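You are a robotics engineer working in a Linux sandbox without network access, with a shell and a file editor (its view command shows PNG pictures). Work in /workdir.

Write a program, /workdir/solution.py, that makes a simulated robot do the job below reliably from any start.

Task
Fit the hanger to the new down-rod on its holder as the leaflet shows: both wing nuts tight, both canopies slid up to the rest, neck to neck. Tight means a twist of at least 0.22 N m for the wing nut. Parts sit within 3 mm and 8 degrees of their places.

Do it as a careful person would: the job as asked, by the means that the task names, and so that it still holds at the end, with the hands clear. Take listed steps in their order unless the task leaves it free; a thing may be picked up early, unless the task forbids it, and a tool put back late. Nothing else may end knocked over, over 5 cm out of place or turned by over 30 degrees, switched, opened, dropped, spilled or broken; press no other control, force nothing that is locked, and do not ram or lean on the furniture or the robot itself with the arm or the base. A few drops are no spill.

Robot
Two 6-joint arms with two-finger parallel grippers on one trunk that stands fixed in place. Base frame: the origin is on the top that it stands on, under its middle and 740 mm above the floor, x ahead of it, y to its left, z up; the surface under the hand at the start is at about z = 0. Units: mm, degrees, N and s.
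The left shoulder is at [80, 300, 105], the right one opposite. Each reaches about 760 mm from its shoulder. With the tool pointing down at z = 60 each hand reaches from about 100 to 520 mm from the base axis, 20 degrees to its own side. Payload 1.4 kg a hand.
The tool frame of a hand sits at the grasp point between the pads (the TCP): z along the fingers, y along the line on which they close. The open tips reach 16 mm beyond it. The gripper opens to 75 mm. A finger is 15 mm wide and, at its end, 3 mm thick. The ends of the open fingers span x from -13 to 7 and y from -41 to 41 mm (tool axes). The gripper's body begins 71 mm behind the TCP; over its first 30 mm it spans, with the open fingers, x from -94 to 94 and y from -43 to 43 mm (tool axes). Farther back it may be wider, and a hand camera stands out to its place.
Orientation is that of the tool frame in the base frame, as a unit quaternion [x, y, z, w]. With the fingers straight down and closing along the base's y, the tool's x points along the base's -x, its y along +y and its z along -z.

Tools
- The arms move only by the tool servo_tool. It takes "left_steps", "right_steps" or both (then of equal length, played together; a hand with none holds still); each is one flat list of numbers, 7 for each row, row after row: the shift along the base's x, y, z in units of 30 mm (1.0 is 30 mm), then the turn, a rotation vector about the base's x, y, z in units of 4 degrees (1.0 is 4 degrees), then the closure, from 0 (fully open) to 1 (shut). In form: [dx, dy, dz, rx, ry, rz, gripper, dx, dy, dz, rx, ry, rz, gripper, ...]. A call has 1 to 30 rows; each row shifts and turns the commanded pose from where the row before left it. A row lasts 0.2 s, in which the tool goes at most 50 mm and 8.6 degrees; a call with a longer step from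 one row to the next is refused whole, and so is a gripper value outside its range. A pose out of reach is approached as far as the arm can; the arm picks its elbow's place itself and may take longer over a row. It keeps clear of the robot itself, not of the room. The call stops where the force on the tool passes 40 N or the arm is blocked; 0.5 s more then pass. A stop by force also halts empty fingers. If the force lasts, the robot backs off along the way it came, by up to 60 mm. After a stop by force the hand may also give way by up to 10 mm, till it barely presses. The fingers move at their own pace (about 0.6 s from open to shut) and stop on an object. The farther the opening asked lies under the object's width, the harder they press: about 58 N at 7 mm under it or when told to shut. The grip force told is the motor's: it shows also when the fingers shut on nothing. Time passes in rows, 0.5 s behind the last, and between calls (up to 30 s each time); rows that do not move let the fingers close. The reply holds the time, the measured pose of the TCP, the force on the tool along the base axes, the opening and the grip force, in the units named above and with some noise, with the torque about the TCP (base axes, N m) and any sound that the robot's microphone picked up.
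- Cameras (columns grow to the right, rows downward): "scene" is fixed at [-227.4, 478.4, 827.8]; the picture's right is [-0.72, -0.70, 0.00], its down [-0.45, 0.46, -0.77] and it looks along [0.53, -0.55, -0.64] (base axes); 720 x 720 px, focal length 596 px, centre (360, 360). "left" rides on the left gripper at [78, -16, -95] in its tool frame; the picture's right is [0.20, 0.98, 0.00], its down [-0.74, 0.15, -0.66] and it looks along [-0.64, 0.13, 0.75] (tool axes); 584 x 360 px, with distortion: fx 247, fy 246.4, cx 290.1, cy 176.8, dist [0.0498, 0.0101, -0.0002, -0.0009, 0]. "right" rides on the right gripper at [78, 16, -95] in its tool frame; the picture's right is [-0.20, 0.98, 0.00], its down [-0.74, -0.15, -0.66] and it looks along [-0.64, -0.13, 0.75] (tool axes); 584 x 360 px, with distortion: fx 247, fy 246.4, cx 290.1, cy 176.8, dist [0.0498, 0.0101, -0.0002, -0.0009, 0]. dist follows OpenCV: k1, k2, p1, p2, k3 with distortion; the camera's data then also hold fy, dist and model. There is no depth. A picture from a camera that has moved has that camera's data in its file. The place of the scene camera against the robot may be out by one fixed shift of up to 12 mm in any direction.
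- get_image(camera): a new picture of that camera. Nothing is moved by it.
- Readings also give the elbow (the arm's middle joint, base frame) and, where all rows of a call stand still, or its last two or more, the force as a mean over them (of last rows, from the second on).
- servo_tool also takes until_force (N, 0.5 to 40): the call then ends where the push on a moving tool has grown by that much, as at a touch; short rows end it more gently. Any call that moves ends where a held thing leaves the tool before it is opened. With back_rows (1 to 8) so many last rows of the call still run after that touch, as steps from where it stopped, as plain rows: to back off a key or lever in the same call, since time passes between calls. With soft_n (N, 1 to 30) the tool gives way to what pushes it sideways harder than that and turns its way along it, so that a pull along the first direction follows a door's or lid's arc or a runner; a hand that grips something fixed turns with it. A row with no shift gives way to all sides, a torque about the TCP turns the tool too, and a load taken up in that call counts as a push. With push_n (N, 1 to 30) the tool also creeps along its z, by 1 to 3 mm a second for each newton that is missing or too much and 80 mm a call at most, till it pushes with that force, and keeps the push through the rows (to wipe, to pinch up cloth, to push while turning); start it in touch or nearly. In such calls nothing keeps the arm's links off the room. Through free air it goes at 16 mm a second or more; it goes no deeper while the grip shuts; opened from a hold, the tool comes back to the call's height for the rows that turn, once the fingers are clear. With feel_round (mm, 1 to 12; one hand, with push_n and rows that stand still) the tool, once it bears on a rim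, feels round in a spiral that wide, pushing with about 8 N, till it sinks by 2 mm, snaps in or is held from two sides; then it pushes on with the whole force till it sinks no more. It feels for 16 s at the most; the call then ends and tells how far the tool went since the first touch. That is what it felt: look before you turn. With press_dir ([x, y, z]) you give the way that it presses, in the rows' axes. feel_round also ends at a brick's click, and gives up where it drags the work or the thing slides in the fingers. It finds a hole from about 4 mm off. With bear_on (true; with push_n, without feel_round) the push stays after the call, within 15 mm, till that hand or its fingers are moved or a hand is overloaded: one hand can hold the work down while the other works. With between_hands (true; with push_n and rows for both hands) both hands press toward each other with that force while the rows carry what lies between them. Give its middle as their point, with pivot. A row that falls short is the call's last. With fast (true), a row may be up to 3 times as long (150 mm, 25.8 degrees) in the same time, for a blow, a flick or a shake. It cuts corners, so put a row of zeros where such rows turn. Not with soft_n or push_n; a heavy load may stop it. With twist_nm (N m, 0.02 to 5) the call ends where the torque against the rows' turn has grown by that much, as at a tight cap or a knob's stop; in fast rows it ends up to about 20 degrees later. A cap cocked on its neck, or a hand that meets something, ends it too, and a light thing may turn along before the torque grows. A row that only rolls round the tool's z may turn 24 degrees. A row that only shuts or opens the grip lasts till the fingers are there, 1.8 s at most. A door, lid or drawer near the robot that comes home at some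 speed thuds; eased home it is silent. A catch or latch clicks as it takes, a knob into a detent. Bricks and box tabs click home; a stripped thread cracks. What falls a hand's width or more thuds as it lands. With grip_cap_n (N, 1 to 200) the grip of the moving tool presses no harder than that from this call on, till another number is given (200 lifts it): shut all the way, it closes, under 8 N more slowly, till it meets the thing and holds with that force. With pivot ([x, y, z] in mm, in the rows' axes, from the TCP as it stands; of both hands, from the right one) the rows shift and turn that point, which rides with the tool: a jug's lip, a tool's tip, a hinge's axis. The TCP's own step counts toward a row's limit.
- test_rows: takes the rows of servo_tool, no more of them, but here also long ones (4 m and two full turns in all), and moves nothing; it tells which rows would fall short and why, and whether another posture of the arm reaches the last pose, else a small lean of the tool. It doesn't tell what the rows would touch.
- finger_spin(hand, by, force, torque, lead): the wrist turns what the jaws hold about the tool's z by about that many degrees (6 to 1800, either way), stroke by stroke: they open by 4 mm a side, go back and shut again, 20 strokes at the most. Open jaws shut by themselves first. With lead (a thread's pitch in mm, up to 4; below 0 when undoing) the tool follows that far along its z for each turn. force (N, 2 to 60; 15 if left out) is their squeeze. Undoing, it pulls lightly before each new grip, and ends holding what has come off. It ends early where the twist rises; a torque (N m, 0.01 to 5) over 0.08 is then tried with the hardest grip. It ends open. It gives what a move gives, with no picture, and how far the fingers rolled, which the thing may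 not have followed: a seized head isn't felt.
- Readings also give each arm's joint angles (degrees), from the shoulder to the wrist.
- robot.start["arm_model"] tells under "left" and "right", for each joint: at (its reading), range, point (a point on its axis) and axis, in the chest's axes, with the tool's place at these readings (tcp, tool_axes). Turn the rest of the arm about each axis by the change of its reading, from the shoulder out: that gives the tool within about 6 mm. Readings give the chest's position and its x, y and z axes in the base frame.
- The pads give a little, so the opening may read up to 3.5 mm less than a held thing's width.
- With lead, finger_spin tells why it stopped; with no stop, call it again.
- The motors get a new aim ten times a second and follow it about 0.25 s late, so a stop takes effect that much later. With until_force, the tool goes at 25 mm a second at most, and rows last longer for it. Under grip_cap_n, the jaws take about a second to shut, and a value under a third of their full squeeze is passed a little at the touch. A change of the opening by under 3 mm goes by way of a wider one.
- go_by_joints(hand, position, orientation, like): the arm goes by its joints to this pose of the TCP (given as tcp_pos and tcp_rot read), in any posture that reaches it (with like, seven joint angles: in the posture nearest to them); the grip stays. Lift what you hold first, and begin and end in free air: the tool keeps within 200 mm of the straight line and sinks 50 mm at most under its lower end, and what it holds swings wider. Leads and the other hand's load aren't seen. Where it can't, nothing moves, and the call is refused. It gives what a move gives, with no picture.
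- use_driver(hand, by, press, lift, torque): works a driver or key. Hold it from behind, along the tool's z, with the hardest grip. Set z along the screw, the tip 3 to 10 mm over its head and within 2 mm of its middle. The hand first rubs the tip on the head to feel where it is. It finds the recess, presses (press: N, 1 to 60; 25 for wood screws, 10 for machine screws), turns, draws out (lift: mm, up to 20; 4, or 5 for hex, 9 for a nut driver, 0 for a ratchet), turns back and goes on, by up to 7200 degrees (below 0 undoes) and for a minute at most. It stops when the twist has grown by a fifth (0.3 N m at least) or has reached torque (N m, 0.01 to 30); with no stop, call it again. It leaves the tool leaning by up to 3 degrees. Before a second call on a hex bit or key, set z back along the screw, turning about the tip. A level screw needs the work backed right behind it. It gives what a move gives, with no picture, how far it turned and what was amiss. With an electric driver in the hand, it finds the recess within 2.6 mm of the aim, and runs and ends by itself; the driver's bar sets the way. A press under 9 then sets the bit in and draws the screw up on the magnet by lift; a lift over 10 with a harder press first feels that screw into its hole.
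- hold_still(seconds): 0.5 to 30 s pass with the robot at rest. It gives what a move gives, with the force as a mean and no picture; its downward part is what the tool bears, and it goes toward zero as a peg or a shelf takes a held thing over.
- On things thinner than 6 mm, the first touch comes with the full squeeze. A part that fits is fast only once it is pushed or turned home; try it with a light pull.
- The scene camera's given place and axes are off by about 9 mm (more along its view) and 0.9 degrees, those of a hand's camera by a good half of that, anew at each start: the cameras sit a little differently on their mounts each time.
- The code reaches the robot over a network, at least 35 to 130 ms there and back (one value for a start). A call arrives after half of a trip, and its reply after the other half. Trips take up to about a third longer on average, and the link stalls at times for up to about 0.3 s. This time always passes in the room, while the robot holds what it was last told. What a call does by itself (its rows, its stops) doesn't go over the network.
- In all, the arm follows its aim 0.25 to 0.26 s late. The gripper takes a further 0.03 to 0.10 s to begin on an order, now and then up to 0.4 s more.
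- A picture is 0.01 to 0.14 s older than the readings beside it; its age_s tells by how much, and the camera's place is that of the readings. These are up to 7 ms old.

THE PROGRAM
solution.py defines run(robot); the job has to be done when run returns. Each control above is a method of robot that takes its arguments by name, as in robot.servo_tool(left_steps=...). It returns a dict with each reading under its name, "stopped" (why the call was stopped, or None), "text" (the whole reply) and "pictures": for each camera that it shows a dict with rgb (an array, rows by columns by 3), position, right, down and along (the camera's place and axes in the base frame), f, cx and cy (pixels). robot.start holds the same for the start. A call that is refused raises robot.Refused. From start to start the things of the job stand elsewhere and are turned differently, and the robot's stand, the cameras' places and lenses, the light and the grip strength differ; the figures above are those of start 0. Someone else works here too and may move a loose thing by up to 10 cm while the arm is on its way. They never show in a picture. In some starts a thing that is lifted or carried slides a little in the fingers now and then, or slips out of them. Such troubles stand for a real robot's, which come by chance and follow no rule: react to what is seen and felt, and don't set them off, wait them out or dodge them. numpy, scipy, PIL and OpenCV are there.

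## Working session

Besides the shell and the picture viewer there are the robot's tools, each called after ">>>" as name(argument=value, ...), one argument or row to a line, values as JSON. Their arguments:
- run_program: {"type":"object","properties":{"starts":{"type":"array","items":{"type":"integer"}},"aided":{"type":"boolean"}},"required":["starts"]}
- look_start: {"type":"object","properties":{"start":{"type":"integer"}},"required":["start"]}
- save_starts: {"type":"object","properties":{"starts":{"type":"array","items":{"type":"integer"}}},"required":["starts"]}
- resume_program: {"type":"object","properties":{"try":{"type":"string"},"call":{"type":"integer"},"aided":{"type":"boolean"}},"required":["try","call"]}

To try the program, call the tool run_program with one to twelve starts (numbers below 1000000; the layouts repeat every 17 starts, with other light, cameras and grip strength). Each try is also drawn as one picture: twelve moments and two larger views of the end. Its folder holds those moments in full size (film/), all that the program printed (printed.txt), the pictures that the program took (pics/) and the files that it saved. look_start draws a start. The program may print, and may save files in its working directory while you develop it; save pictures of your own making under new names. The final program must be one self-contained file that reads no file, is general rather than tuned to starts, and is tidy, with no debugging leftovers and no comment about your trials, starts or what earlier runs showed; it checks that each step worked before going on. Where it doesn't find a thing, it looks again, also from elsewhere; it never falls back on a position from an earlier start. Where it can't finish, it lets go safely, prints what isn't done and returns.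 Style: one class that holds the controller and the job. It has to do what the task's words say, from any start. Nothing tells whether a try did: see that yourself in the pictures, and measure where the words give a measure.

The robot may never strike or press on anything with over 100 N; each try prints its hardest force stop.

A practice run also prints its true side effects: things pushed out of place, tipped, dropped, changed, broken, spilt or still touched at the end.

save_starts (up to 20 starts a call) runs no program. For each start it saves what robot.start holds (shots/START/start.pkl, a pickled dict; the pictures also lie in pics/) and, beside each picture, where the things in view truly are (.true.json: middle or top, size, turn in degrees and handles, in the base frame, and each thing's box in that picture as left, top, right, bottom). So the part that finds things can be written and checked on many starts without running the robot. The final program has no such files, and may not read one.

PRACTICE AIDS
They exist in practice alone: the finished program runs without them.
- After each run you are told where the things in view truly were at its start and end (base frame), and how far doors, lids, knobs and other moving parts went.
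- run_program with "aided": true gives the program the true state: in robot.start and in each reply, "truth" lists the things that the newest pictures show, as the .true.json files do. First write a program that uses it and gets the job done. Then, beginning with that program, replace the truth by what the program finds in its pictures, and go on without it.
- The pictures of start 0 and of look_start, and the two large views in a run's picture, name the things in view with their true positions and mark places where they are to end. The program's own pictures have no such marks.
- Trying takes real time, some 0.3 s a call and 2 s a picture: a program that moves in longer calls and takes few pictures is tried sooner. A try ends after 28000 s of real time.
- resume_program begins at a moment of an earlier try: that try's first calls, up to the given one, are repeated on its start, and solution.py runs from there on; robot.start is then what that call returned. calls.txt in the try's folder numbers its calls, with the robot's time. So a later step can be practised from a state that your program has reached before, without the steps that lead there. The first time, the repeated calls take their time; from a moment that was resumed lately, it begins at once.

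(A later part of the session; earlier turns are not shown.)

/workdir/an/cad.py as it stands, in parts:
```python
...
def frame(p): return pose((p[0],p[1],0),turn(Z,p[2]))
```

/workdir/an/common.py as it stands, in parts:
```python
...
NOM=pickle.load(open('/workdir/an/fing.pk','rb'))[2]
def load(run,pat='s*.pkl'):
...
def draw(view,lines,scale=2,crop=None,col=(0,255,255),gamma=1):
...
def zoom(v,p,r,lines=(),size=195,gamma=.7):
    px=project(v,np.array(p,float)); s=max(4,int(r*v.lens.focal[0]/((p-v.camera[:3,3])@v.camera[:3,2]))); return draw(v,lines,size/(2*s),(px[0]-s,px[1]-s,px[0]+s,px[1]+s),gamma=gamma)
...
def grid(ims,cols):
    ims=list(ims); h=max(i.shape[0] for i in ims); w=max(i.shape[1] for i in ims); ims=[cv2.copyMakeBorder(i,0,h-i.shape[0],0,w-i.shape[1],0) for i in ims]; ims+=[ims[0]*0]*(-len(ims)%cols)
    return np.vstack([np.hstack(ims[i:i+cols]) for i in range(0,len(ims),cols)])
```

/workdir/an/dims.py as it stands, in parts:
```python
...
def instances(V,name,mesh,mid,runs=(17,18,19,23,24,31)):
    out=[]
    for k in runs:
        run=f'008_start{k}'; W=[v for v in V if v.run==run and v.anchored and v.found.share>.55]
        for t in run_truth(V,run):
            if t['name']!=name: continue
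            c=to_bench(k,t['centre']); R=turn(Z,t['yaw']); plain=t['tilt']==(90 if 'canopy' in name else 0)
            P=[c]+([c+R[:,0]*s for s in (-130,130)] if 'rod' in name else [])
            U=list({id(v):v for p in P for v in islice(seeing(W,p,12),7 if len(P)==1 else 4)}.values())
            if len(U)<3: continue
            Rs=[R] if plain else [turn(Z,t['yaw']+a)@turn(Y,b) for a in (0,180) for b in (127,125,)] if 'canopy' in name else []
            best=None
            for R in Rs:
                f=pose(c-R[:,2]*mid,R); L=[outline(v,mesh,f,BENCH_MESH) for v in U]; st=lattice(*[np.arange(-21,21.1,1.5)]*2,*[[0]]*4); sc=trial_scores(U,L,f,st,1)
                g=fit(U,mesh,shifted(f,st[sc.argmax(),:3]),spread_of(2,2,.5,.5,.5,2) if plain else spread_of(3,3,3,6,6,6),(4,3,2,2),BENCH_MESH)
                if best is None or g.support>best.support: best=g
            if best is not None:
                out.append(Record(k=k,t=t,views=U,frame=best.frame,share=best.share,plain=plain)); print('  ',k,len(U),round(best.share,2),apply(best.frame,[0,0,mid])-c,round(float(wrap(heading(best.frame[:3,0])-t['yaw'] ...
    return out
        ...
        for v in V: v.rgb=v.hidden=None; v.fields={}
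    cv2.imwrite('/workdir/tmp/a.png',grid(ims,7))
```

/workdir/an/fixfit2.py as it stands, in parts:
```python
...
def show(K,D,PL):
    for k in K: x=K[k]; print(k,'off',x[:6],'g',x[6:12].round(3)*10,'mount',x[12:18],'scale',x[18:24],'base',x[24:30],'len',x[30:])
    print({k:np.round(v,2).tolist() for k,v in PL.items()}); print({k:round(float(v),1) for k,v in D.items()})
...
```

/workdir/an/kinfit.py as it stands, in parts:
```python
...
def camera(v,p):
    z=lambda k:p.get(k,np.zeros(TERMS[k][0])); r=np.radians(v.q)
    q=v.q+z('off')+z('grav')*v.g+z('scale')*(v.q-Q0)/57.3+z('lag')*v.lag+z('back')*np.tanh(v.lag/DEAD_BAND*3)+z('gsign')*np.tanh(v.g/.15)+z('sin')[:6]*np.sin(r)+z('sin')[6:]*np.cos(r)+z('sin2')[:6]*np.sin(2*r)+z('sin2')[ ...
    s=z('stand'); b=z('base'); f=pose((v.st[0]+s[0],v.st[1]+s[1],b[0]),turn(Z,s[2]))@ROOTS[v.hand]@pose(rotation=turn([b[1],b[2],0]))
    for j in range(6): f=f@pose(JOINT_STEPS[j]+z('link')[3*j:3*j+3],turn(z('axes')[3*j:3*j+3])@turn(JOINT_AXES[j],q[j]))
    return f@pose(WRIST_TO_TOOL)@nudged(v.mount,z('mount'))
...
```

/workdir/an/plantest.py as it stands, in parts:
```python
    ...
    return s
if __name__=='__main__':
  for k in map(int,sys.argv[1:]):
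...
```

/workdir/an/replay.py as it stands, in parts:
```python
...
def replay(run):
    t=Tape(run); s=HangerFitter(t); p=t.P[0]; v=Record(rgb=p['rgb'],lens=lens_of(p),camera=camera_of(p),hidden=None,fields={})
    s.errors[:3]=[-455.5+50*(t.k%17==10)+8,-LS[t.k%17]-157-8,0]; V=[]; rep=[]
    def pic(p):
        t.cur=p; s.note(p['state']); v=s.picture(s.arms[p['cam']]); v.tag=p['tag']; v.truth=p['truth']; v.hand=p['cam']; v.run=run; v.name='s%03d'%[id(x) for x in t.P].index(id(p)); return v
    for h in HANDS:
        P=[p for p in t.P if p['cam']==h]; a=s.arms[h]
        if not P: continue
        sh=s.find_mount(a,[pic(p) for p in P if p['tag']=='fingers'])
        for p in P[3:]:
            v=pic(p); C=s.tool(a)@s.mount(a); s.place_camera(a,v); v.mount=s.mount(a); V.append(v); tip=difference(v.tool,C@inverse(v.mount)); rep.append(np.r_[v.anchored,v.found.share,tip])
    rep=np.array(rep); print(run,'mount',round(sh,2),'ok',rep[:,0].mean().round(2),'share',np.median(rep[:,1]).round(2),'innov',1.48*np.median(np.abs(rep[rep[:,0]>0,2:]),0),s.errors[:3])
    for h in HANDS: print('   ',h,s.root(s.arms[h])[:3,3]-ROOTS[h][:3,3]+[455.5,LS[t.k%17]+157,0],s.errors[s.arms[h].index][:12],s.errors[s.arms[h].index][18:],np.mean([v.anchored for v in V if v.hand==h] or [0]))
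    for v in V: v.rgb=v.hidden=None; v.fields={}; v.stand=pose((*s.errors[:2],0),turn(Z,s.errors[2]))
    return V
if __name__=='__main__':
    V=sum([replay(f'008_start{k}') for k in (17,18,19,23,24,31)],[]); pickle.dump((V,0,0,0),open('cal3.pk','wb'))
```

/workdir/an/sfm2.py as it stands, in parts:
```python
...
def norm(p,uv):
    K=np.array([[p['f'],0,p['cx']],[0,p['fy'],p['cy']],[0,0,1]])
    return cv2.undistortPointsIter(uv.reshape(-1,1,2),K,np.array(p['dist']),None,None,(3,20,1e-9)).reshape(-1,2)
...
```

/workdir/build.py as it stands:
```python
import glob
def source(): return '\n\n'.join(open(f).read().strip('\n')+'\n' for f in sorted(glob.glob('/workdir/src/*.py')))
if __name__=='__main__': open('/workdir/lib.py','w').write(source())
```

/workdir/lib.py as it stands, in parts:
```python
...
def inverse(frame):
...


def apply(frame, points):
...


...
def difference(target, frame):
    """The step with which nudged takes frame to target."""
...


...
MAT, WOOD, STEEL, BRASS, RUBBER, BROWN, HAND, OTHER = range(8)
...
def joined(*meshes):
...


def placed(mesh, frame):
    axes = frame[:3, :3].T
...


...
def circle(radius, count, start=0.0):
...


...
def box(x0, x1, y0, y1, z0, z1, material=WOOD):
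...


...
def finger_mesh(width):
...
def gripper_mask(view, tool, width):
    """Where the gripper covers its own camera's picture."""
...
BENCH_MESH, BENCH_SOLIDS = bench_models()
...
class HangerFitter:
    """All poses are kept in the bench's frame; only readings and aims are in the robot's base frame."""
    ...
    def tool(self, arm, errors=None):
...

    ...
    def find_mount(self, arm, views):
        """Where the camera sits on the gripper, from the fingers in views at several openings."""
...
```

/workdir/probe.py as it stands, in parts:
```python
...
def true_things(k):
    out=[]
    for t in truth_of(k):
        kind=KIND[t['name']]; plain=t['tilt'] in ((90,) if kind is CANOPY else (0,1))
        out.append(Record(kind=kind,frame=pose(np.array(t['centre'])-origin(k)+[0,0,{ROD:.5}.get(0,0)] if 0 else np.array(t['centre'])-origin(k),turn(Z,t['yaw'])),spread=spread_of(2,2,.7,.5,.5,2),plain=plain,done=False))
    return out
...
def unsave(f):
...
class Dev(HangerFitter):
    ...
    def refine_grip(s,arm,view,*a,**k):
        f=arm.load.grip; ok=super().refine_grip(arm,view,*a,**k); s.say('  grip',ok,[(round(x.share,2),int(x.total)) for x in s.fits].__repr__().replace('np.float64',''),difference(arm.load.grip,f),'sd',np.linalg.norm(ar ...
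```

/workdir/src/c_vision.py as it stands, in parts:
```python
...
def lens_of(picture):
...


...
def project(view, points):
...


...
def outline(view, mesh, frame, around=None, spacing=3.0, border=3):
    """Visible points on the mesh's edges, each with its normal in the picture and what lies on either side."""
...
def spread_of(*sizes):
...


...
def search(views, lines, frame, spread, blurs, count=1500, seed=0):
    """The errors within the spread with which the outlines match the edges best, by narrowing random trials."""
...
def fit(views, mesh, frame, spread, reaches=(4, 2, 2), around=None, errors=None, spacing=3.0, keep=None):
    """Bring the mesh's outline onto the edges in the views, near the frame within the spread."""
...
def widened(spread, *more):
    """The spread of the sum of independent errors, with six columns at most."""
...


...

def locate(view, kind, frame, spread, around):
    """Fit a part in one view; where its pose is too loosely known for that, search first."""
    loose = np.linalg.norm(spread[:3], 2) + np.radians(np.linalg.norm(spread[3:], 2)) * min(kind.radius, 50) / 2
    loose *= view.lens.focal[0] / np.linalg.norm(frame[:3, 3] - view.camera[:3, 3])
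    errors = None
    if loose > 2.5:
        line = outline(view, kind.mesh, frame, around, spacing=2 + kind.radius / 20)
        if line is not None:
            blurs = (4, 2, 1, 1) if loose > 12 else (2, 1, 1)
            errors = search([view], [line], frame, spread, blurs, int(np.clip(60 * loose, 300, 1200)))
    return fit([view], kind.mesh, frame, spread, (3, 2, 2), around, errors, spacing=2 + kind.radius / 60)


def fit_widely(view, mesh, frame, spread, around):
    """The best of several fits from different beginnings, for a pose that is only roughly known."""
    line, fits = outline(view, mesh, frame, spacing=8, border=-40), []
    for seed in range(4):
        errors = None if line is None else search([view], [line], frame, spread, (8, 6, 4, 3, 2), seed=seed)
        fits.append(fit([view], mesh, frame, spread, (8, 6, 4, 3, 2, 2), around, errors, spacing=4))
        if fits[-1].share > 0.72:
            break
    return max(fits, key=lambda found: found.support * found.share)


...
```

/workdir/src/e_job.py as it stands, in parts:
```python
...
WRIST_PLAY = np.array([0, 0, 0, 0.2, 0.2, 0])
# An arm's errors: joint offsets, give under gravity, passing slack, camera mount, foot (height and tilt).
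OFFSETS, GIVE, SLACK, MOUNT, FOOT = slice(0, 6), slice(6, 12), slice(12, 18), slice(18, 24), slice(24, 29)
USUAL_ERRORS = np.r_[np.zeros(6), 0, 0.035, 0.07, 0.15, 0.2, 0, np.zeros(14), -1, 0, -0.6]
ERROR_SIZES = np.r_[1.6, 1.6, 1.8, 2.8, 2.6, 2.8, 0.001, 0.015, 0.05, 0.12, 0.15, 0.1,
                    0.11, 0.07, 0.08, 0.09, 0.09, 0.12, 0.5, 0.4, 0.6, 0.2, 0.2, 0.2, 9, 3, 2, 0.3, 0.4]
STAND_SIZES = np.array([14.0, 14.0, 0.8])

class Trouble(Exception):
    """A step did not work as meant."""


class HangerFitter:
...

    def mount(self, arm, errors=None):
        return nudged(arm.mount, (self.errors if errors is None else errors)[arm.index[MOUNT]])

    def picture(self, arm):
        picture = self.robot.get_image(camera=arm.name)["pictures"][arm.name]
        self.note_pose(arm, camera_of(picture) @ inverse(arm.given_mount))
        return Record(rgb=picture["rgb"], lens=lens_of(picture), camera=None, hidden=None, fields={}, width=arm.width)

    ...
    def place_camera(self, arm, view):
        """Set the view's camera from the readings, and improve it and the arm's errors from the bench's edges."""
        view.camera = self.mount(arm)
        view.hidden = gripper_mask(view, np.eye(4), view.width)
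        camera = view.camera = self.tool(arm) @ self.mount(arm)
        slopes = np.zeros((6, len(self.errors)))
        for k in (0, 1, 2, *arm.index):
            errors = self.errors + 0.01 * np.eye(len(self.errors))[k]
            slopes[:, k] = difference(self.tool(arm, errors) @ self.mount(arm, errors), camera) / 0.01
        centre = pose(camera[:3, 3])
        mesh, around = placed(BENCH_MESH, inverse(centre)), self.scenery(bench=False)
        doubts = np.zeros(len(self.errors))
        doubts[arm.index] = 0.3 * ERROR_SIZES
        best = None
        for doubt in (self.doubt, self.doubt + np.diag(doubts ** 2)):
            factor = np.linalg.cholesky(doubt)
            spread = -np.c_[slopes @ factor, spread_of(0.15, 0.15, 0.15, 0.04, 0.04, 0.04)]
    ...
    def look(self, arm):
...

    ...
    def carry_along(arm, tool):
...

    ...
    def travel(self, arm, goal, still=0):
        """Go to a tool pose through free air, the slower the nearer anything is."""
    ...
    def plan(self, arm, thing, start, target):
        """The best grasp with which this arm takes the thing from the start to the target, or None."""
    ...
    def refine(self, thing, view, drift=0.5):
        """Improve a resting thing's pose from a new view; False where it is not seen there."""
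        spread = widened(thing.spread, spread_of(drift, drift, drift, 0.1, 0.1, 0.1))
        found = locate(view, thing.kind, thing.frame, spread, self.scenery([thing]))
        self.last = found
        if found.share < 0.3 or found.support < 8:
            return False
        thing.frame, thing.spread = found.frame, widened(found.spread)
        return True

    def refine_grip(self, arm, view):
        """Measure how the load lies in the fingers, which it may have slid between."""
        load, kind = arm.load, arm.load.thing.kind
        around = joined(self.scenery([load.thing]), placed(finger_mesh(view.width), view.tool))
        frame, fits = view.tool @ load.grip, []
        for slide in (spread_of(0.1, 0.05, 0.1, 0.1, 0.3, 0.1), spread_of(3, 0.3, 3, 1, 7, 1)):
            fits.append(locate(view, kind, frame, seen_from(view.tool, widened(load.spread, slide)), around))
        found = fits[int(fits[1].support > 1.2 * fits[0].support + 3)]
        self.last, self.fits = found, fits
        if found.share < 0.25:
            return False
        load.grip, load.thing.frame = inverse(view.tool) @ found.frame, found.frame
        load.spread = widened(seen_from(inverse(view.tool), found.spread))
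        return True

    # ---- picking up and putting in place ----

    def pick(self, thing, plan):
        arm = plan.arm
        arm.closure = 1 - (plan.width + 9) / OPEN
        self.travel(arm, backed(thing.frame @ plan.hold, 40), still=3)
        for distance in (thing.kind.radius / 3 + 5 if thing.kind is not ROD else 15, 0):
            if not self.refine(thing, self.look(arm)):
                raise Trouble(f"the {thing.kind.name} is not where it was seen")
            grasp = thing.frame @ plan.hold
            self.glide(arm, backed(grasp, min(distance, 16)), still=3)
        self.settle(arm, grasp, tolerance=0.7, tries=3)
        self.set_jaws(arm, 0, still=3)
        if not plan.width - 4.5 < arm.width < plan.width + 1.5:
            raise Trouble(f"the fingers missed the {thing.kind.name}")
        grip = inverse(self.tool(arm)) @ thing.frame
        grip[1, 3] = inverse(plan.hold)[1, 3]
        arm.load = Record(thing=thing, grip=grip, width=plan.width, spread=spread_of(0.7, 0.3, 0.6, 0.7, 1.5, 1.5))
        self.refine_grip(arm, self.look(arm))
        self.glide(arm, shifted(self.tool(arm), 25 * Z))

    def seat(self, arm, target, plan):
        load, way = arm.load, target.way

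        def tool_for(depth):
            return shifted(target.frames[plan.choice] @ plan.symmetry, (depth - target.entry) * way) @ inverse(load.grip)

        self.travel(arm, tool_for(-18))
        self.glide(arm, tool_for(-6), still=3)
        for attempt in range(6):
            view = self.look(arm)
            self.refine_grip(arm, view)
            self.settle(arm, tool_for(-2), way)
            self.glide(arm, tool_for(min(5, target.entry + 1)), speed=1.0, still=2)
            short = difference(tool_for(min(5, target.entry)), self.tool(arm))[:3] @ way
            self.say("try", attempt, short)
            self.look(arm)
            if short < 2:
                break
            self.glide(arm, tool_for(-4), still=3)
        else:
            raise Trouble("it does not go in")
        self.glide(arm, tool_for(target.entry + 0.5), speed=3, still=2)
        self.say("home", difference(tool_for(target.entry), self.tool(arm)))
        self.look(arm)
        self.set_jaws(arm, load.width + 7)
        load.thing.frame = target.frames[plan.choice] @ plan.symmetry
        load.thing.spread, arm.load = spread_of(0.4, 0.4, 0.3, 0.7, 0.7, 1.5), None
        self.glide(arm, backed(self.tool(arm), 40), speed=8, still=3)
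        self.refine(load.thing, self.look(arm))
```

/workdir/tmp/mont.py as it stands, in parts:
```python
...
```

```bash
cd /workdir/an && cat > show.py <<'E'
# usage: show.py run n1 n2 ... [r=half size mm] [full]   (overlay of load / nearest thing)
from common import *
from probe import unsave,origin
def view_of(run,n):
    v=unsave(f'/workdir/runs/{run}/v{int(n):04d}.pk'); v.rgb=cv2.imdecode(v.jpg,1); v.fields={}; c=v.camera; v.camera=inverse(v.tool)@c; v.hidden=gripper_mask(v,np.eye(4),v.width); v.camera=c; return v
def tile(run,n,r=30,size=300,full=False,overlay=True,at=None):
    v=view_of(run,n); v.hidden=None; F=placed(finger_mesh(v.width),v.tool); S=joined(BENCH_MESH,F)
    near=[t for t in v.things if np.linalg.norm(t.frame[:3,3]-v.tool[:3,3])<(400 if full else 100)+t.kind.radius]
    sp=3 if full else 2; P=joined(*[placed(t.kind.mesh,t.frame) for t in near]) if near else None
    L=[outline(v,P,np.eye(4),S,spacing=sp) if P else None,outline(v,F,np.eye(4),P,spacing=sp+1),None,outline(v,BENCH_MESH,np.eye(4),joined(F,P) if P else F,spacing=sp+1)] if overlay else []
    if full: im=draw(v,L,size/584,gamma=.8)
    else: im=zoom(v,np.array(at,float) if at is not None else apply(v.tool,[0,0,18]),r,L,size=size,gamma=.8)
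    cv2.putText(im,str(n),(3,14),0,.5,(0,0,255),1); return im
if __name__=='__main__':
    o=dict(a.split('=') for a in sys.argv[1:] if '=' in a); ims=[]; full='full' in sys.argv
    for a in sys.argv[1:]:
        if 'start' in a: run=a
        elif a.isdigit():
            for ov in ((0,1) if 'both' in sys.argv else (not 'plain' in sys.argv,)): ims.append(tile(run,a,float(o.get('r',30)),int(o.get('s',700 if full else 340)),full,ov,eval(o.get('at','None'))))
    cv2.imwrite('/workdir/tmp/a.png',grid(ims,int(o.get('c',2 if full else 4))))
E
python show.py 010_start4 20 23 28 32 both 010_start8 $(ls ../runs/010_start8/v*.pk | sed 's/.*v0*//; s/.pk//' | sed -n '4p;5p'); cut -c1-170 ../runs/010_start8/log.txt | sed -n 7,45p
```

```text
#14 t16 c6 CHECKPOINT 0
#14 t16 c7 PLAN bolt left 0.62 -22.5
#16 t21 c8 look l 1 0.78 331
#16 t21 c8   refine bolt True 0.54 50 [ 0.3  -0.23  0.01  0.01 -0.01  0.04] [-86.7  131.77  29.01]
#18 t25 c9 look l 1 0.84 293
#18 t25 c9   refine bolt True 0.69 33 [-0.09  0.04  0.01  0.04  0.02  0.01] [-86.79 131.81  29.02]
#20 t28 c9 look l 1 0.73 324
#20 t28 c9   refine bolt True 0.55 36 [-0.07 -0.05  0.04  0.01 -0.   -0.02] [-86.86 131.75  29.06]
#25 t33 c9 look l 1 0.72 328
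#25 t33 c9   grip True [((0.47), 14), ((0.41), 12)] [-0.06  0.02 -0.04  0.01 -0.06  0.01] sd [0.49 0.26 0.55 0.67 1.03 1.45]
#26 t35 c9 picked 6.4
#29 t39 c10 look l 1 0.84 422
#29 t39 c10   grip True [((0.64), 15), ((0.73), 15)] [ 0.    0.04 -0.03  0.05  0.05  0.07] sd [0.44 0.22 0.54 0.64 0.85 1.42]
#34 t47 c10 try 0 2.91
#35 t47 c10 look l 1 0.86 468
#37 t49 c10 look l 1 0.84 473
#37 t49 c10   grip True [((0.64), 15), ((0.8), 15)] [ 0.01  0.04 -0.03  0.04  0.04  0.02] sd [0.43 0.21 0.54 0.62 0.78 1.38]
#40 t54 c10 try 1 2.35
#41 t54 c11 look l 1 0.85 475
#43 t56 c11 look l 1 0.82 427
#43 t56 c11   grip True [((0.61), 15), ((0.71), 15)] [ 0.03  0.03 -0.01  0.02  0.07  0.01] sd [0.42 0.2  0.54 0.61 0.74 1.36]
#47 t62 c11 try 2 1.75
#48 t62 c11 look l 1 0.82 439
#49 t64 c11 home [ 0.95  0.17 -3.24  0.27 -0.1   0.13]
#50 t64 c11 look l 1 0.83 433
#53 t67 c12 look l 1 0.87 403
#53 t67 c12   refine bolt False 0.56 9 [0.08 0.12 0.01 0.02 0.   0.  ] [ 0.   0.  55.5]
#53 t67 c12 CHECKPOINT 1
#53 t67 c12 PLAN bolt left 0.61 -15.0
#55 t73 c13 look l 1 0.75 179
#55 t73 c13   refine bolt True 0.47 53 [ 0.38  0.34  0.05  0.05  0.03 -0.09] [-269.62  -19.66   21.05]
#57 t76 c13 look l 1 0.81 226
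#57 t76 c13   refine bolt True 0.59 25 [-0.15  0.12 -0.03  0.01  0.01  0.02] [-269.77  -19.54   21.01]
#59 t78 c13 look l 1 0.84 197
#59 t78 c13   refine bolt True 0.47 36 [-0.01 -0.05  0.   -0.    0.   -0.04] [-269.78  -19.6    21.02]
#63 t83 c14 look l 1 0.76 183
#63 t83 c14   grip True [((0.47), 22), ((0.45), 23)] [ 0.07  0.01  0.03 -0.01  0.06 -0.01] sd [0.54 0.24 0.56 0.66 1.26 1.47]
#64 t85 c14 picked 6.2
#67 t92 c14 look l 1 0.89 429
```

View /workdir/tmp/a.png

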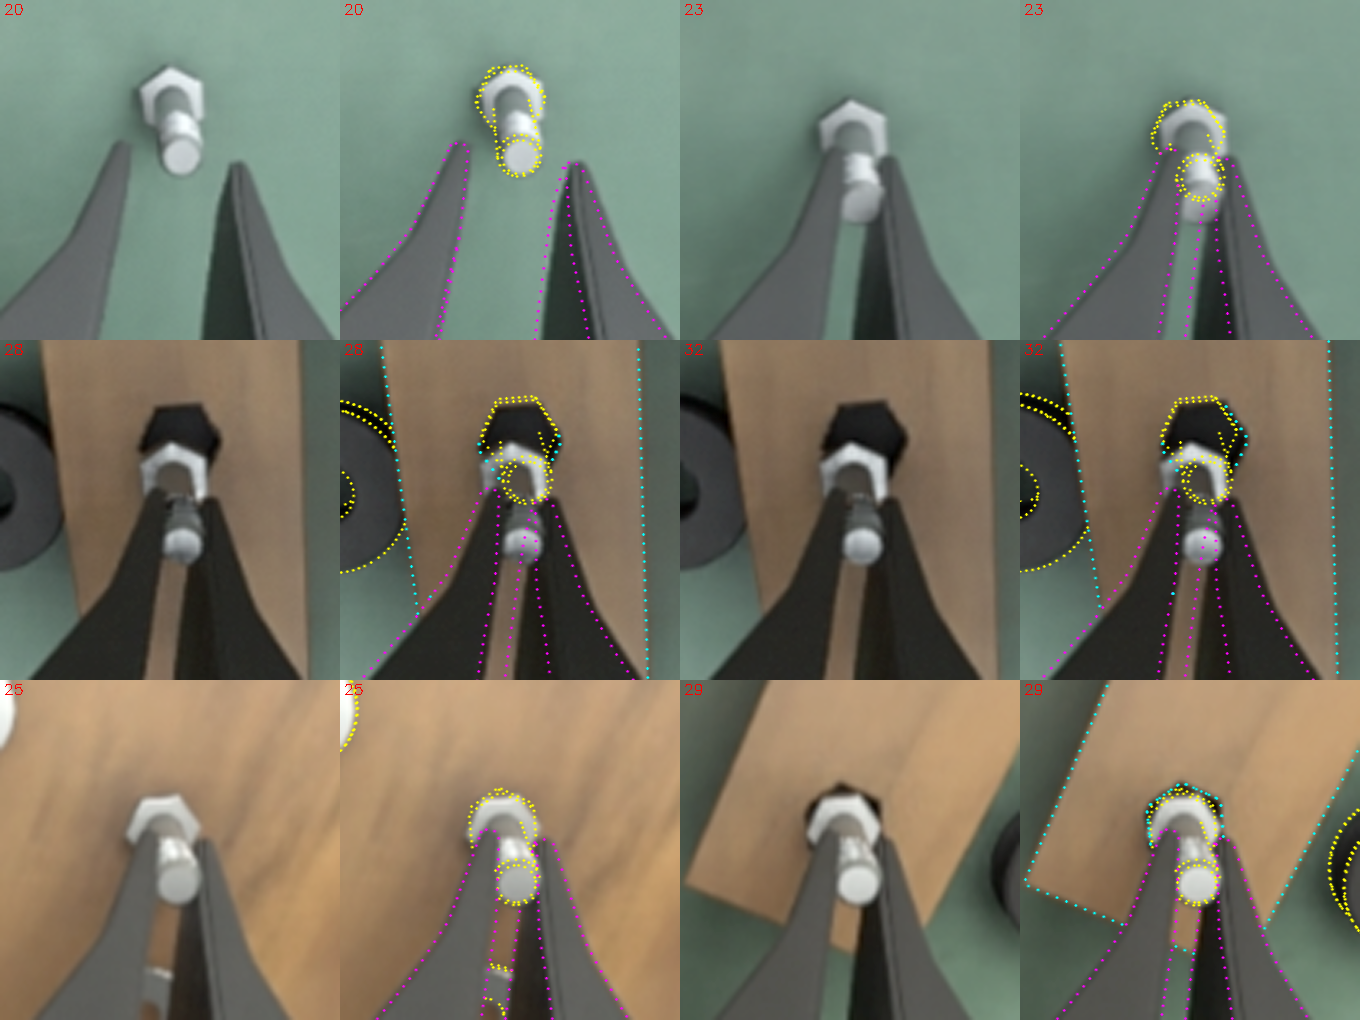

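```bash
cd /workdir/an && ls ../runs/010_start4/pics | head -12; cat > mount.py <<'E'
from common import *
from PIL import Image
def pics(run):
    out=[]
    for f in sorted(glob.glob(f'/workdir/runs/{run}/pics/*.json')):
        if 'true' in f: continue
        d=json.load(open(f)); d['rgb']=np.array(Image.open(f[:-5]+'.png').convert('RGB')); d['file']=f; out.append(d)
    return out
if __name__=='__main__':
    P=pics('010_start4'); print(len(P),{k:v for k,v in P[4].items() if k!='rgb'})
E
python mount.py; grep -m8 -n "gripper_width" ../runs/010_start4/texts.txt; sed -n 1,24p ../runs/010_start4/texts.txt
```

```text
000_left.json
000_left.png
000_right.json
000_right.png
000_scene.json
000_scene.png
002_left.json
002_left.png
003_right.json
003_right.png
005_left.json
005_left.png
27 {'position': [320.1, -280.2, 225.1], 'right': [0.211, 0.9774, 0.0081], 'down': [0.7333, -0.1638, 0.6598], 'along': [0.6464, -0.1334, -0.7513], 'f': 247.0, 'cx': 290.1, 'cy': 176.8, 'fy': 246.4, 'dist': [0.0498, 0.0101, -0.0002, -0.0009, 0], 'model': 'radial', 'age_s': 0.025, 'file': '/workdir/runs/010_start4/pics/003_right.json'}
8:left_gripper_width: 75.1
17:right_gripper_width: 75.3
32:left_gripper_width: 37.7
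41:right_gripper_width: 38.1
56:left_gripper_width: 14.7
65:right_gripper_width: 15.0
80:left_gripper_width: 0.0
89:right_gripper_width: 0.0
#1 servo_tool {'left_steps': 3, 'right_steps': 3}
time_s: 1.2
left_tcp_pos: [180.1, 528.2, 130.0]
left_tcp_rot: [-0.005, 1.0, -0.002, -0.005]
left_contact_force: [-0.1, 0.5, 0.0]
left_mean force: [-0.22, 0.39, -0.18]
left_torque: [0.02, 0.0, 0.02]
left_gripper_width: 75.1
left_gripper_force: 0.0
left_joint angles: [-54.1, 2.5, 0.0, 101.1, 77.0, 90.4, -53.5]
left_elbow: [78.2, 326.4, 370.3]
right_tcp_pos: [399.4, -296.7, 130.9]
right_tcp_rot: [0.004, 1.0, 0.004, 0.004]
right_contact_force: [-0.5, -0.5, -0.6]
right_mean force: [-0.47, 0.11, -0.2]
right_torque: [0.0, 0.01, -0.02]
right_gripper_width: 75.3
right_gripper_force: 0.0
right_joint angles: [0.3, 24.9, 0.0, 72.7, 82.0, 89.6, 0.8]
right_elbow: [191.4, -298.0, 345.7]
left joints allow a turn about the tool's z of: [60.0, -180.0]
right joints allow a turn about the tool's z of: [120.0, -120.0]
chest position: [-0.0, -0.1, 105.0]
chest axes: [[1.0, 0.0, 0.0], [0.0, 1.0, 0.0], [0.0, 0.0, 1.0]]
```

```bash
cd /workdir/an && cat > mount.py <<'E'
from common import *
from PIL import Image
def pics(run):
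    out=[]
    for f in sorted(glob.glob(f'/workdir/runs/{run}/pics/*.json')):
        if 'true' in f: continue
        d=json.load(open(f)); d['rgb']=np.array(Image.open(f[:-5]+'.png').convert('RGB')); d['file']=f; out.append(d)
    return out
def finger_views(run,h):
    if run[:3]=='008':
        V=[v for v in load(run) if v.tag=='fingers' and v.hand==h]; return V
    W=[float(x) for x in re.findall(h+r'_gripper_width: ([\d.]+)',open(f'/workdir/runs/{run}/texts.txt').read())[:4]]
    P=[p for p in pics(run) if p['file'].endswith(h+'.json')][1:5]
    return [Record(rgb=p['rgb'],lens=lens_of(p),camera=None,hidden=None,fields={},width=w) for p,w in zip(P,W)]
if __name__=='__main__':
    ims=[]
    for run,h in (('010_start4','left'),('008_start31','left')):
        V=finger_views(run,h); a=Record(given_mount=NOM[h]); print(HangerFitter.find_mount(None,a,V),difference(a.mount,NOM[h]))
        for v in sorted(V,key=lambda v:-v.width)[:4:1]:
            v.camera=a.mount
            if v.width>5 and not 30<v.width<40: ims.append(draw(v,[outline(v,finger_mesh(v.width),np.eye(4),spacing=4)],1.7,(90,100,520,360),gamma=.6))
    cv2.imwrite('/workdir/tmp/a.png',grid(ims,2))
E
python mount.py
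```

```text
0.730299646890557 [ 2.12  2.31 -4.73 -0.18  0.06  0.  ]
0.47004830009580173 [-0.36  1.79  4.19 -0.34  0.03 -0.23]
```

View /workdir/tmp/a.png

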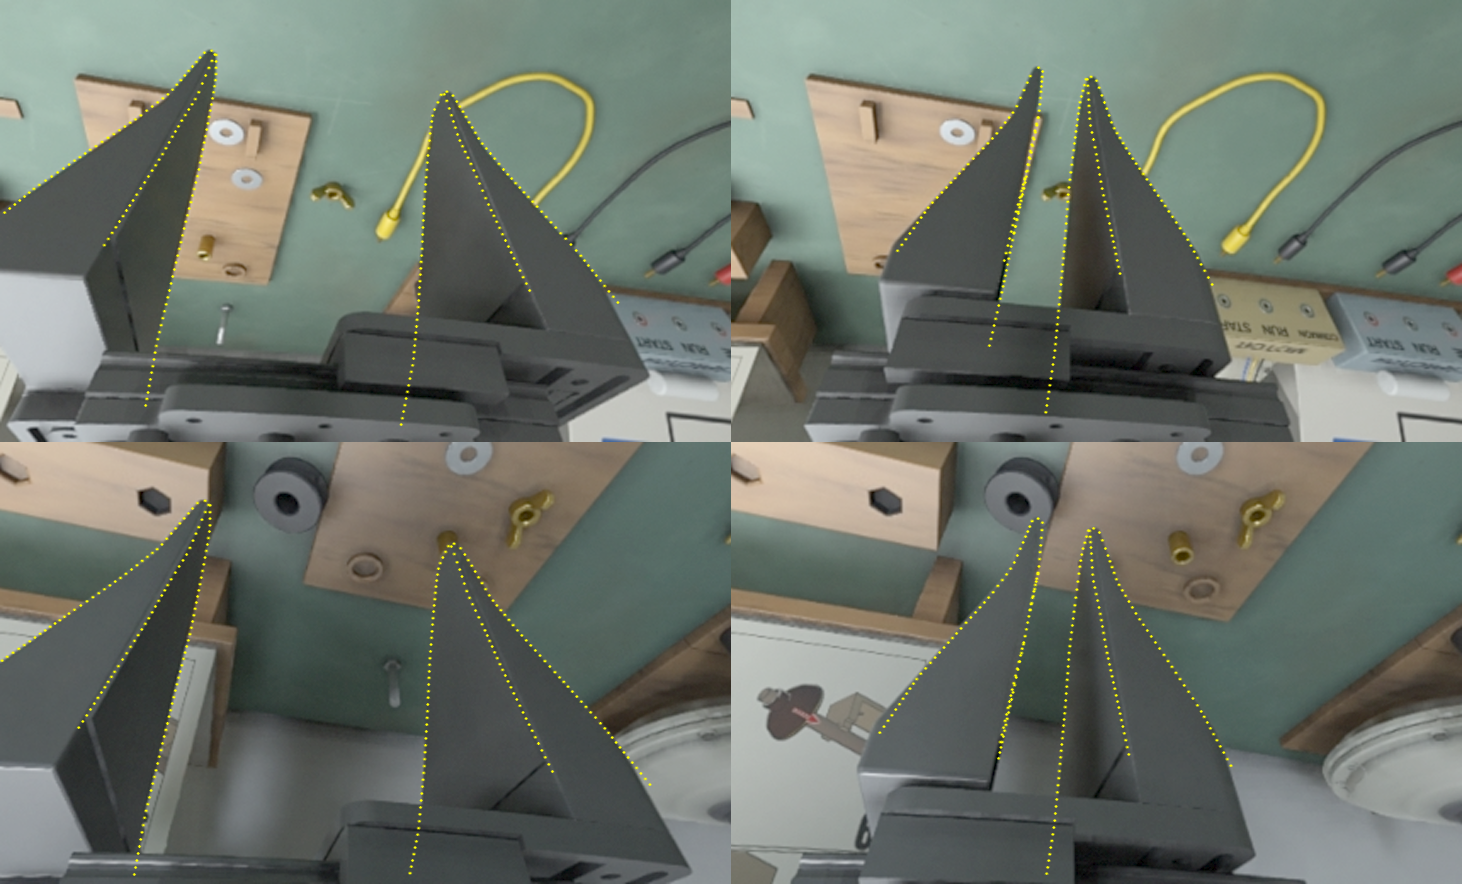

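```bash
cd /workdir && python - <<'E'
p='/workdir/src/e_job.py'; s=open(p).read()
s=s.replace("passing slack, camera mount, foot (height and tilt).","passing slack, and its foot's shift and tilt.")
s=s.replace("OFFSETS, GIVE, SLACK, MOUNT, FOOT = slice(0, 6), slice(6, 12), slice(12, 18), slice(18, 24), slice(24, 29)","OFFSETS, GIVE, SLACK, FOOT = slice(0, 6), slice(6, 12), slice(12, 18), slice(18, 23)")
s=s.replace("np.zeros(14), -1, 0, -0.6]","np.zeros(8), -1, 0, -0.6]").replace("0.09, 0.12, 0.5, 0.4, 0.6, 0.2, 0.2, 0.2, 9,","0.09, 0.12, 9,")
a=s.index("    def mount(self"); b=s.index("    def picture(")
s=s[:a]+s[b:]
s=s.replace("self.mount(arm, errors)","arm.mount").replace("self.mount(arm)","arm.mount")
a=s.index("    def refine_grip"); b=s.index("    # ---- picking")
s=s[:a]+'''    def refine_grip(self, arm, views):
        """Measure how the load lies in the fingers, which it may have slid between; False where it is not seen."""
        load, kind = arm.load, arm.load.thing.kind
        fingers = finger_mesh(arm.width)
        around = joined(fingers, box(-900, 900, -900, 900, 300, 301, OTHER))
        close = [Record(rgb=view.rgb, lens=view.lens, camera=arm.mount, hidden=None, fields={}) for view in views]
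        band = np.zeros(views[0].rgb.shape[:2], np.uint8)
        band[int(project(close[0], [[-5, -40, -60], [-5, 40, -60]])[:, 1].min()) - 12:] = 1
        for pixel in outline(close[0], fingers, np.eye(4), placed(kind.mesh, load.grip), spacing=1).pixels:
            cv2.circle(band, tuple(pixel.round().astype(int).tolist()), 1, 1, -1)
        for view in close:
            view.hidden = band
        found = locate(close, kind, load.taken, load.doubt, around)
        self.fits = [found]
        if found.share < 0.85 * load.share:
            slid = locate(close, kind, load.taken, widened(load.doubt, SLIDE), around)
            self.fits.append(slid)
            if slid.support > 1.25 * found.support + 4 and slid.share > found.share + 0.1:
                found, load.taken, load.doubt = slid, slid.frame, widened(slid.spread, GRIP_DOUBT)
        if found.share < 0.25:
            return False
        load.grip, load.spread, load.share = found.frame, found.spread, found.share
        self.carry_along(arm, self.tool(arm))
        return True

'''+s[b:]
s=s.replace("found = locate(view, thing.kind,","found = locate([view], thing.kind,")
s=s.replace("""arm.load = Record(thing=thing, grip=grip, width=plan.width, spread=spread_of(0.7, 0.3, 0.6, 0.7, 1.5, 1.5))
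        self.refine_grip(arm, self.look(arm))""","""arm.load = Record(thing=thing, grip=grip, taken=grip, doubt=GRIP_DOUBT, spread=GRIP_DOUBT, share=0.5,
                          width=plan.width)
        self.refine_grip(arm, [self.look(arm)])""")
s=s.replace("""        self.travel(arm, tool_for(-18))
""","""        self.travel(arm, tool_for(-18), still=1)
        view = self.look(arm)
""")
s=s.replace("""            view = self.look(arm)
            self.refine_grip(arm, view)
""","""            self.refine_grip(arm, [view, self.look(arm)])
""")
s=s.replace("""            self.look(arm)
            if short < 2""","""            view = self.look(arm)
            if short < 2""")
s=s.replace("\n\nclass Trouble","\nGRIP_DOUBT = spread_of(0.6, 0.3, 0.6, 0.7, 1.5, 1.5)\nSLIDE = spread_of(3, 0.3, 3, 1, 7, 1)\n\n\nclass Trouble",1).replace("0.8])\n\nGRIP","0.8])\nGRIP")
open(p,'w').write(s)
p='/workdir/src/c_vision.py'; s=open(p).read()
a=s.index("def locate("); b=s.index("def fit_widely")
s=s[:a]+'''def locate(views, kind, frame, spread, around):
    """Fit a part in the views; where its pose is too loosely known for that, search first."""
    loose = np.linalg.norm(spread[:3], 2) + np.radians(np.linalg.norm(spread[3:], 2)) * min(kind.radius, 50) / 2
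    loose *= views[0].lens.focal[0] / np.linalg.norm(frame[:3, 3] - views[0].camera[:3, 3])
    errors = None
    if loose > 2.5:
        lines = [outline(view, kind.mesh, frame, around, spacing=2 + kind.radius / 20) for view in views]
        blurs = (4, 2, 1, 1) if loose > 12 else (2, 1, 1)
        errors = search(views, lines, frame, spread, blurs, int(np.clip(60 * loose, 300, 1200)))
    return fit(views, kind.mesh, frame, spread, (3, 2, 2), around, errors, spacing=2 + kind.radius / 60)


'''+s[b:]
open(p,'w').write(s)
E
sed -i "s/turn(Z,t\['yaw'\])),spread/turn(Z,t['yaw']+30*(kind is BOLT))),spread/; s/'sd',np.linalg.norm(arm.load.spread,axis=1)); s.keep(view)/'sd',np.linalg.norm(arm.load.spread,axis=1)); s.keep(view[-1])/" probe.py
sed -i 's/gap=55/gap=38/; s/^                if a.name==.left.: s.travel.*/                home=s.homes[a.name]/; s/^                else: s.travel(a,pose(np.array(\[200.*/                s.travel(a,tool_at(s.root(a),np.array([60*(1 if a.name=="left" else -1),-10,100,70,0,0.])))/; s/^                home=.*/                pass/' solution.py
cd an && sed -i "s/R=turn(Z,t\['yaw'\]); plain/R=turn(Z,t['yaw']+30*('bolt' in name)); plain/" dims.py && python dims.py bolt && sed -i 's/s\.mount(a)/a.mount/g; s/s.errors\[:3\]=.*; V=/s.errors[:3]=[-460+50*(t.k%17==10)+5,-LS[t.k%17]-164-5,0]; V=/; s/\[0,\]*455.5,LS\[t.k%17\]+157/XX/; s/455.5,LS\[t.k%17\]+157/460,LS[t.k%17]+164/' replay.py && sed -i "s/open('cal3.pk','wb')/open('cal4.pk','wb')/" replay.py && (python replay.py > replay.out 2>&1 &) 
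```

```text
hanger bolt
   17 7 0.68 [ 0.4  -0.5  -0.66] 29.7
   17 5 0.51 [-0.46  1.17 -0.5 ] -30.0
   18 4 0.55 [ 0.06 -0.4  -0.17] -29.9
   18 5 0.54 [-0.4   0.38 -0.21] -29.9
   19 7 0.55 [-0.07  0.23  0.04] 29.8
   19 7 0.66 [-0.45 -0.17 -0.35] -30.0
   23 7 0.49 [ 0.89  0.45 -0.01] 29.9
   24 7 0.39 [ 0.51  0.44 -0.24] 29.9
   24 7 0.56 [ 0.55 -0.06  0.06] -29.5
   31 7 0.45 [ 0.47 -0.82  0.25] 29.6
   31 5 0.45 [-0.24  1.3   0.13] -30.0
dims [ 7.52  4.63  3.84 41.49  0.83] 
  sd [0.03 0.09 0.02 0.11 0.06] share 0.56
```

>>> run_program(
  starts=[4,8],
  aided=true,
)

```text
start 4: the program ran to its end; ended at 263 s after 162 calls; force stops 0; side effects: none; picture: runs/011_start4/film.png
truly, at the start (base frame, mm): hanger bolt middle [222.0, 381.0, 21.0], turned 122.0 degrees; hanger bolt middle [603.0, 511.0, 21.0], turned 138.0 degrees; hanger strap middle [261.0, 225.0, 2.0], turned -88.0 degrees; new down-rod middle [153.0, 13.0, 9.0], turned 117.0 degrees; brass bush middle [449.0, 486.0, 17.0], turned -31.0 degrees; rubber reel middle [414.0, 303.0, 9.0], turned -94.0 degrees; hanger strap middle [386.0, 67.0, 2.0], turned -66.0 degrees; wide washer middle [309.0, 494.0, 9.0], turned -123.0 degrees; wide washer middle [357.0, 512.0, 9.0], turned -88.0 degrees; new canopy middle [362.0, -3.0, 26.0], turned 28.0 degrees; new canopy middle [412.0, -343.0, 26.0], turned 100.0 degrees; wing nut middle [363.0, 583.0, 9.0], turned -101.0 degrees; wing nut middle [401.0, 215.0, 9.0], turned 92.0 degrees; yellow test lead middle [287.0, 700.0, 3.0]; yellow plug middle [399.0, 642.0, 7.0], turned -90.0 degrees; yellow plug middle [399.0, 758.0, 7.0], turned -90.0 degrees
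truly, at the end (base frame, mm): hanger bolt middle [520.0, 318.0, 5.0], turned 63.0 degrees; hanger bolt middle [481.0, 249.0, 48.0], turned 84.0 degrees; hanger strap middle [497.0, 273.0, 33.0], turned 59.0 degrees; new down-rod middle [153.0, 13.0, 9.0], turned 117.0 degrees; brass bush middle [461.0, 310.0, 45.0], turned 177.0 degrees; hanger strap middle [386.0, 67.0, 2.0], turned -66.0 degrees; new canopy middle [362.0, -3.0, 26.0], turned 28.0 degrees; new canopy middle [412.0, -343.0, 26.0], turned 100.0 degrees

start 8: the program ran to its end; ended at 231 s after 145 calls; force stops 0; side effects: none; picture: runs/011_start8/film.png
truly, at the start (base frame, mm): hanger bolt middle [373.0, 346.0, 29.0], turned 179.0 degrees; hanger bolt middle [190.0, 194.0, 21.0], turned 144.0 degrees; hanger strap middle [274.0, 205.0, 2.0], turned -107.0 degrees; new down-rod middle [156.0, -71.0, 9.0], turned 85.0 degrees; brass bush middle [228.0, 513.0, 9.0], turned 88.0 degrees; rubber reel middle [396.0, 207.0, 9.0], turned 26.0 degrees; hanger strap middle [326.0, -19.0, 4.0], turned -80.0 degrees; wide washer middle [421.0, 341.0, 9.0], turned -116.0 degrees; wide washer middle [361.0, 387.0, 9.0], turned -63.0 degrees; new canopy middle [428.0, -336.0, 26.0], turned -44.0 degrees; new canopy middle [398.0, -183.0, 26.0], turned 22.0 degrees; wing nut middle [329.0, 495.0, 9.0], turned -56.0 degrees; wing nut middle [593.0, 360.0, 9.0], turned 138.0 degrees; yellow plug middle [399.0, 542.0, 7.0], turned -90.0 degrees; hanger leaflet middle [606.0, 50.0, 214.0], turned -90.0 degrees; yellow test lead middle [287.0, 600.0, 3.0]
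truly, at the end (base frame, mm): hanger bolt middle [460.0, 214.0, 56.0], turned -30.0 degrees; hanger bolt middle [460.0, 150.0, 56.0], turned -30.0 degrees; hanger strap middle [461.0, 181.0, 42.0], turned 90.0 degrees; new down-rod middle [156.0, -71.0, 9.0], turned 85.0 degrees; brass bush middle [460.0, 213.0, 53.0], turned 39.0 degrees; rubber reel middle [396.0, 207.0, 9.0], turned 26.0 degrees; hanger strap middle [326.0, -19.0, 4.0], turned -80.0 degrees; wide washer middle [421.0, 341.0, 9.0], turned -116.0 degrees; new canopy middle [428.0, -336.0, 26.0], turned -44.0 degrees; new canopy middle [398.0, -183.0, 26.0], turned 22.0 degrees; wing nut middle [593.0, 360.0, 9.0], turned 138.0 degrees; hanger leaflet middle [606.0, 50.0, 214.0], turned -90.0 degrees; yellow test lead middle [287.0, 600.0, 3.0]; yellow plug middle [399.0, 658.0, 7.0], turned -90.0 degrees
```

```bash
cd /workdir/runs && cut -c1-150 ../an/replay.out; grep -v look 011_start4/log.txt | cut -c1-150 | head -120
```

```text
#26 t49 c16 CHECKPOINT 0
#26 t49 c17 PLAN bolt left 0.56 -22.5
#28 t53 c18   refine bolt True 0.85 47 [-0.53  0.06 -0.03 -0.01  0.07  0.  ] [-238.53   67.06   20.97]
#31 t63 c20   refine bolt True 0.98 33 [ 0.45  0.09  0.03 -0.04 -0.05  0.03] [-238.08   67.16   21.  ]
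#33 t67 c20   refine bolt True 0.93 42 [ 0.37  0.01 -0.03 -0.08  0.04  0.07] [-237.71   67.17   20.97]
#39 t74 c20   grip True [((0.66), 25)] [-0.63  0.07 -0.37 -0.14 -1.19 -0.19] sd [0.45 0.23 0.55 0.64 1.16 1.36]
#40 t76 c20 picked 6.5
#45 t87 c23   grip True [((0.84), 53)] [-0.1   0.11 -0.11 -0.07 -0.15 -0.  ] sd [0.38 0.2  0.52 0.59 0.79 1.28]
#54 t99 c23 try 0 -0.4
#56 t101 c23 home [ 0.59  0.62  0.4  -0.06 -0.29  0.1 ]
#60 t105 c23   refine bolt False 0.77 6 [-0.05  0.07  0.01 -0.01 -0.02 -0.  ] [ 0.   0.  55.5]
#60 t105 c23 CHECKPOINT 1
#60 t105 c24 PLAN bolt left 4.91 37.5
#62 t108 c24   refine bolt True 0.59 42 [ 0.75 -0.31  0.01  0.02 -0.03 -0.08] [143.75 196.69  21.01]
#64 t114 c24   refine bolt True 0.43 88 [ 0.03  0.    0.51 -0.03 -0.05  0.01] [143.79 196.69  21.51]
#66 t116 c25   refine bolt True 0.38 102 [-0.04  0.07 -0.05  0.01 -0.03 -0.08] [143.75 196.77  21.46]
#69 t119 c25   grip True [((0.52), 79)] [-0.08  0.05 -0.07  0.   -0.48 -0.09] sd [0.29 0.17 0.53 0.65 1.3  1.01]
#70 t121 c25 picked 6.4
#74 t128 c25   grip True [((0.81), 156)] [ 0.   -0.06 -0.08 -0.09 -0.45  0.38] sd [0.26 0.12 0.51 0.59 1.11 0.83]
#80 t137 c26 try 0 0.68
#82 t138 c26 home [-1.18  0.27  0.09  0.06  0.42  0.07]
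#86 t142 c26   refine bolt True 0.87 48 [ 0.21  0.14  0.13 -0.03  0.04 -0.  ] [  0.21 -63.86  55.63]
#86 t142 c26 CHECKPOINT 2
#86 t142 c27 PLAN strap left 2.21 -15.0
#88 t146 c27   refine strap True 0.89 155 [ 0.58  0.35 -0.64 -0.02  0.12  0.07] [-198.42  -88.65    1.36]
#90 t150 c28   refine strap True 0.99 210 [-0.04 -0.51  0.15 -0.01  0.02  0.07] [-198.45  -89.16    1.51]
#92 t152 c28   refine strap True 0.98 228 [ 0.16 -0.19 -0.17 -0.17  0.02 -0.01] [-198.29  -89.35    1.34]
#98 t159 c28   grip True [((0.97), 145)] [ 0.95  0.28  0.8  -0.01 -0.13 -0.23] sd [0.2  0.09 0.35 0.65 0.45 0.23]
#99 t161 c28 picked 24.9
#103 t170 c29   grip True [((0.84), 300)] [ 0.12 -0.11 -0.26  0.01 -2.23  0.36] sd [0.16 0.07 0.3  0.64 0.4  0.24]
#107 t176 c29 try 0 1.98
#109 t180 c29 home [  0.84  11.7  -14.52   4.67   0.77  -0.3 ]
#113 t183 c29   refine strap True 0.57 180 [ 0.18  0.51  0.08 -0.05  0.02  0.1 ] [  0.18 -31.49  41.58]
#113 t183 c29 CHECKPOINT 3
#113 t183 c30 PLAN bush left 0.77 -22.5
#115 t188 c30   refine bush True 0.72 97 [ 0.91  0.12 -0.06  0.21 -0.05  0.02] [-10.09 172.12  16.94]
#118 t196 c32   refine bush True 0.95 46 [-0.1   0.08 -0.09 -0.02 -0.03  0.03] [-10.19 172.2   16.85]
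#120 t200 c33   refine bush True 0.77 86 [ 0.14 -0.16 -0.11 -0.01  0.01 -0.06] [-10.05 172.04  16.74]
#125 t206 c33   grip True [((0.74), 61)] [-0.48  0.03 -0.38 -0.02  0.32 -0.04] sd [0.36 0.18 0.48 0.65 0.85 1.42]
#126 t208 c33 picked 10.9
#131 t218 c33   grip True [((0.88), 114)] [-0.04  0.11 -0.1  -0.01 -0.28 -0.05] sd [0.33 0.15 0.47 0.61 0.61 1.35]
#140 t232 c34 try 0 8.44
#143 t234 c34   grip True [((0.84), 116)] [ 0.07 -0.05  0.1   0.02 -0.12  0.09] sd [0.34 0.15 0.47 0.62 0.64 1.35]
#152 t246 c34 try 1 -2.33
#154 t248 c34 home [ 0.2  -2.05  2.87 -0.41 -0.06 -0.12]
#158 t252 c35   refine bush False 0.27 38 [ 0.3   0.43 -0.02 -0.06  0.03  0.  ] [ 0.   0.  52.3]
#158 t252 c35 CHECKPOINT 4
#158 t252 c35 PLAN rod left 0.72 0.0
#160 t258 c36   refine rod True 0.98 162 [ 1.6   0.83  0.23 -0.18 -0.1   0.35] [-305.4  -300.17    9.23]
#162 t263 c36   refine rod False 0.02 137 [-0.06 -0.05  0.03 -0.02 -0.02 -0.01] [-305.4  -300.17    9.23]
#162 t263 c36 Traceback (most recent call last):
  File "solution.py", line 26, in run
    s.pick(thing,plan); s.say('picked',a.width); s.seat(a,target,plan); thing.done=True; s.step+=1
    ~~~~~~^^^^^^^^^^^^
  File "/workdir/lib.py", line 1274, in pick
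    raise Trouble(f"the {thing.kind.name} is not where it was seen")
lib.Trouble: the rod is not where it was seen
```

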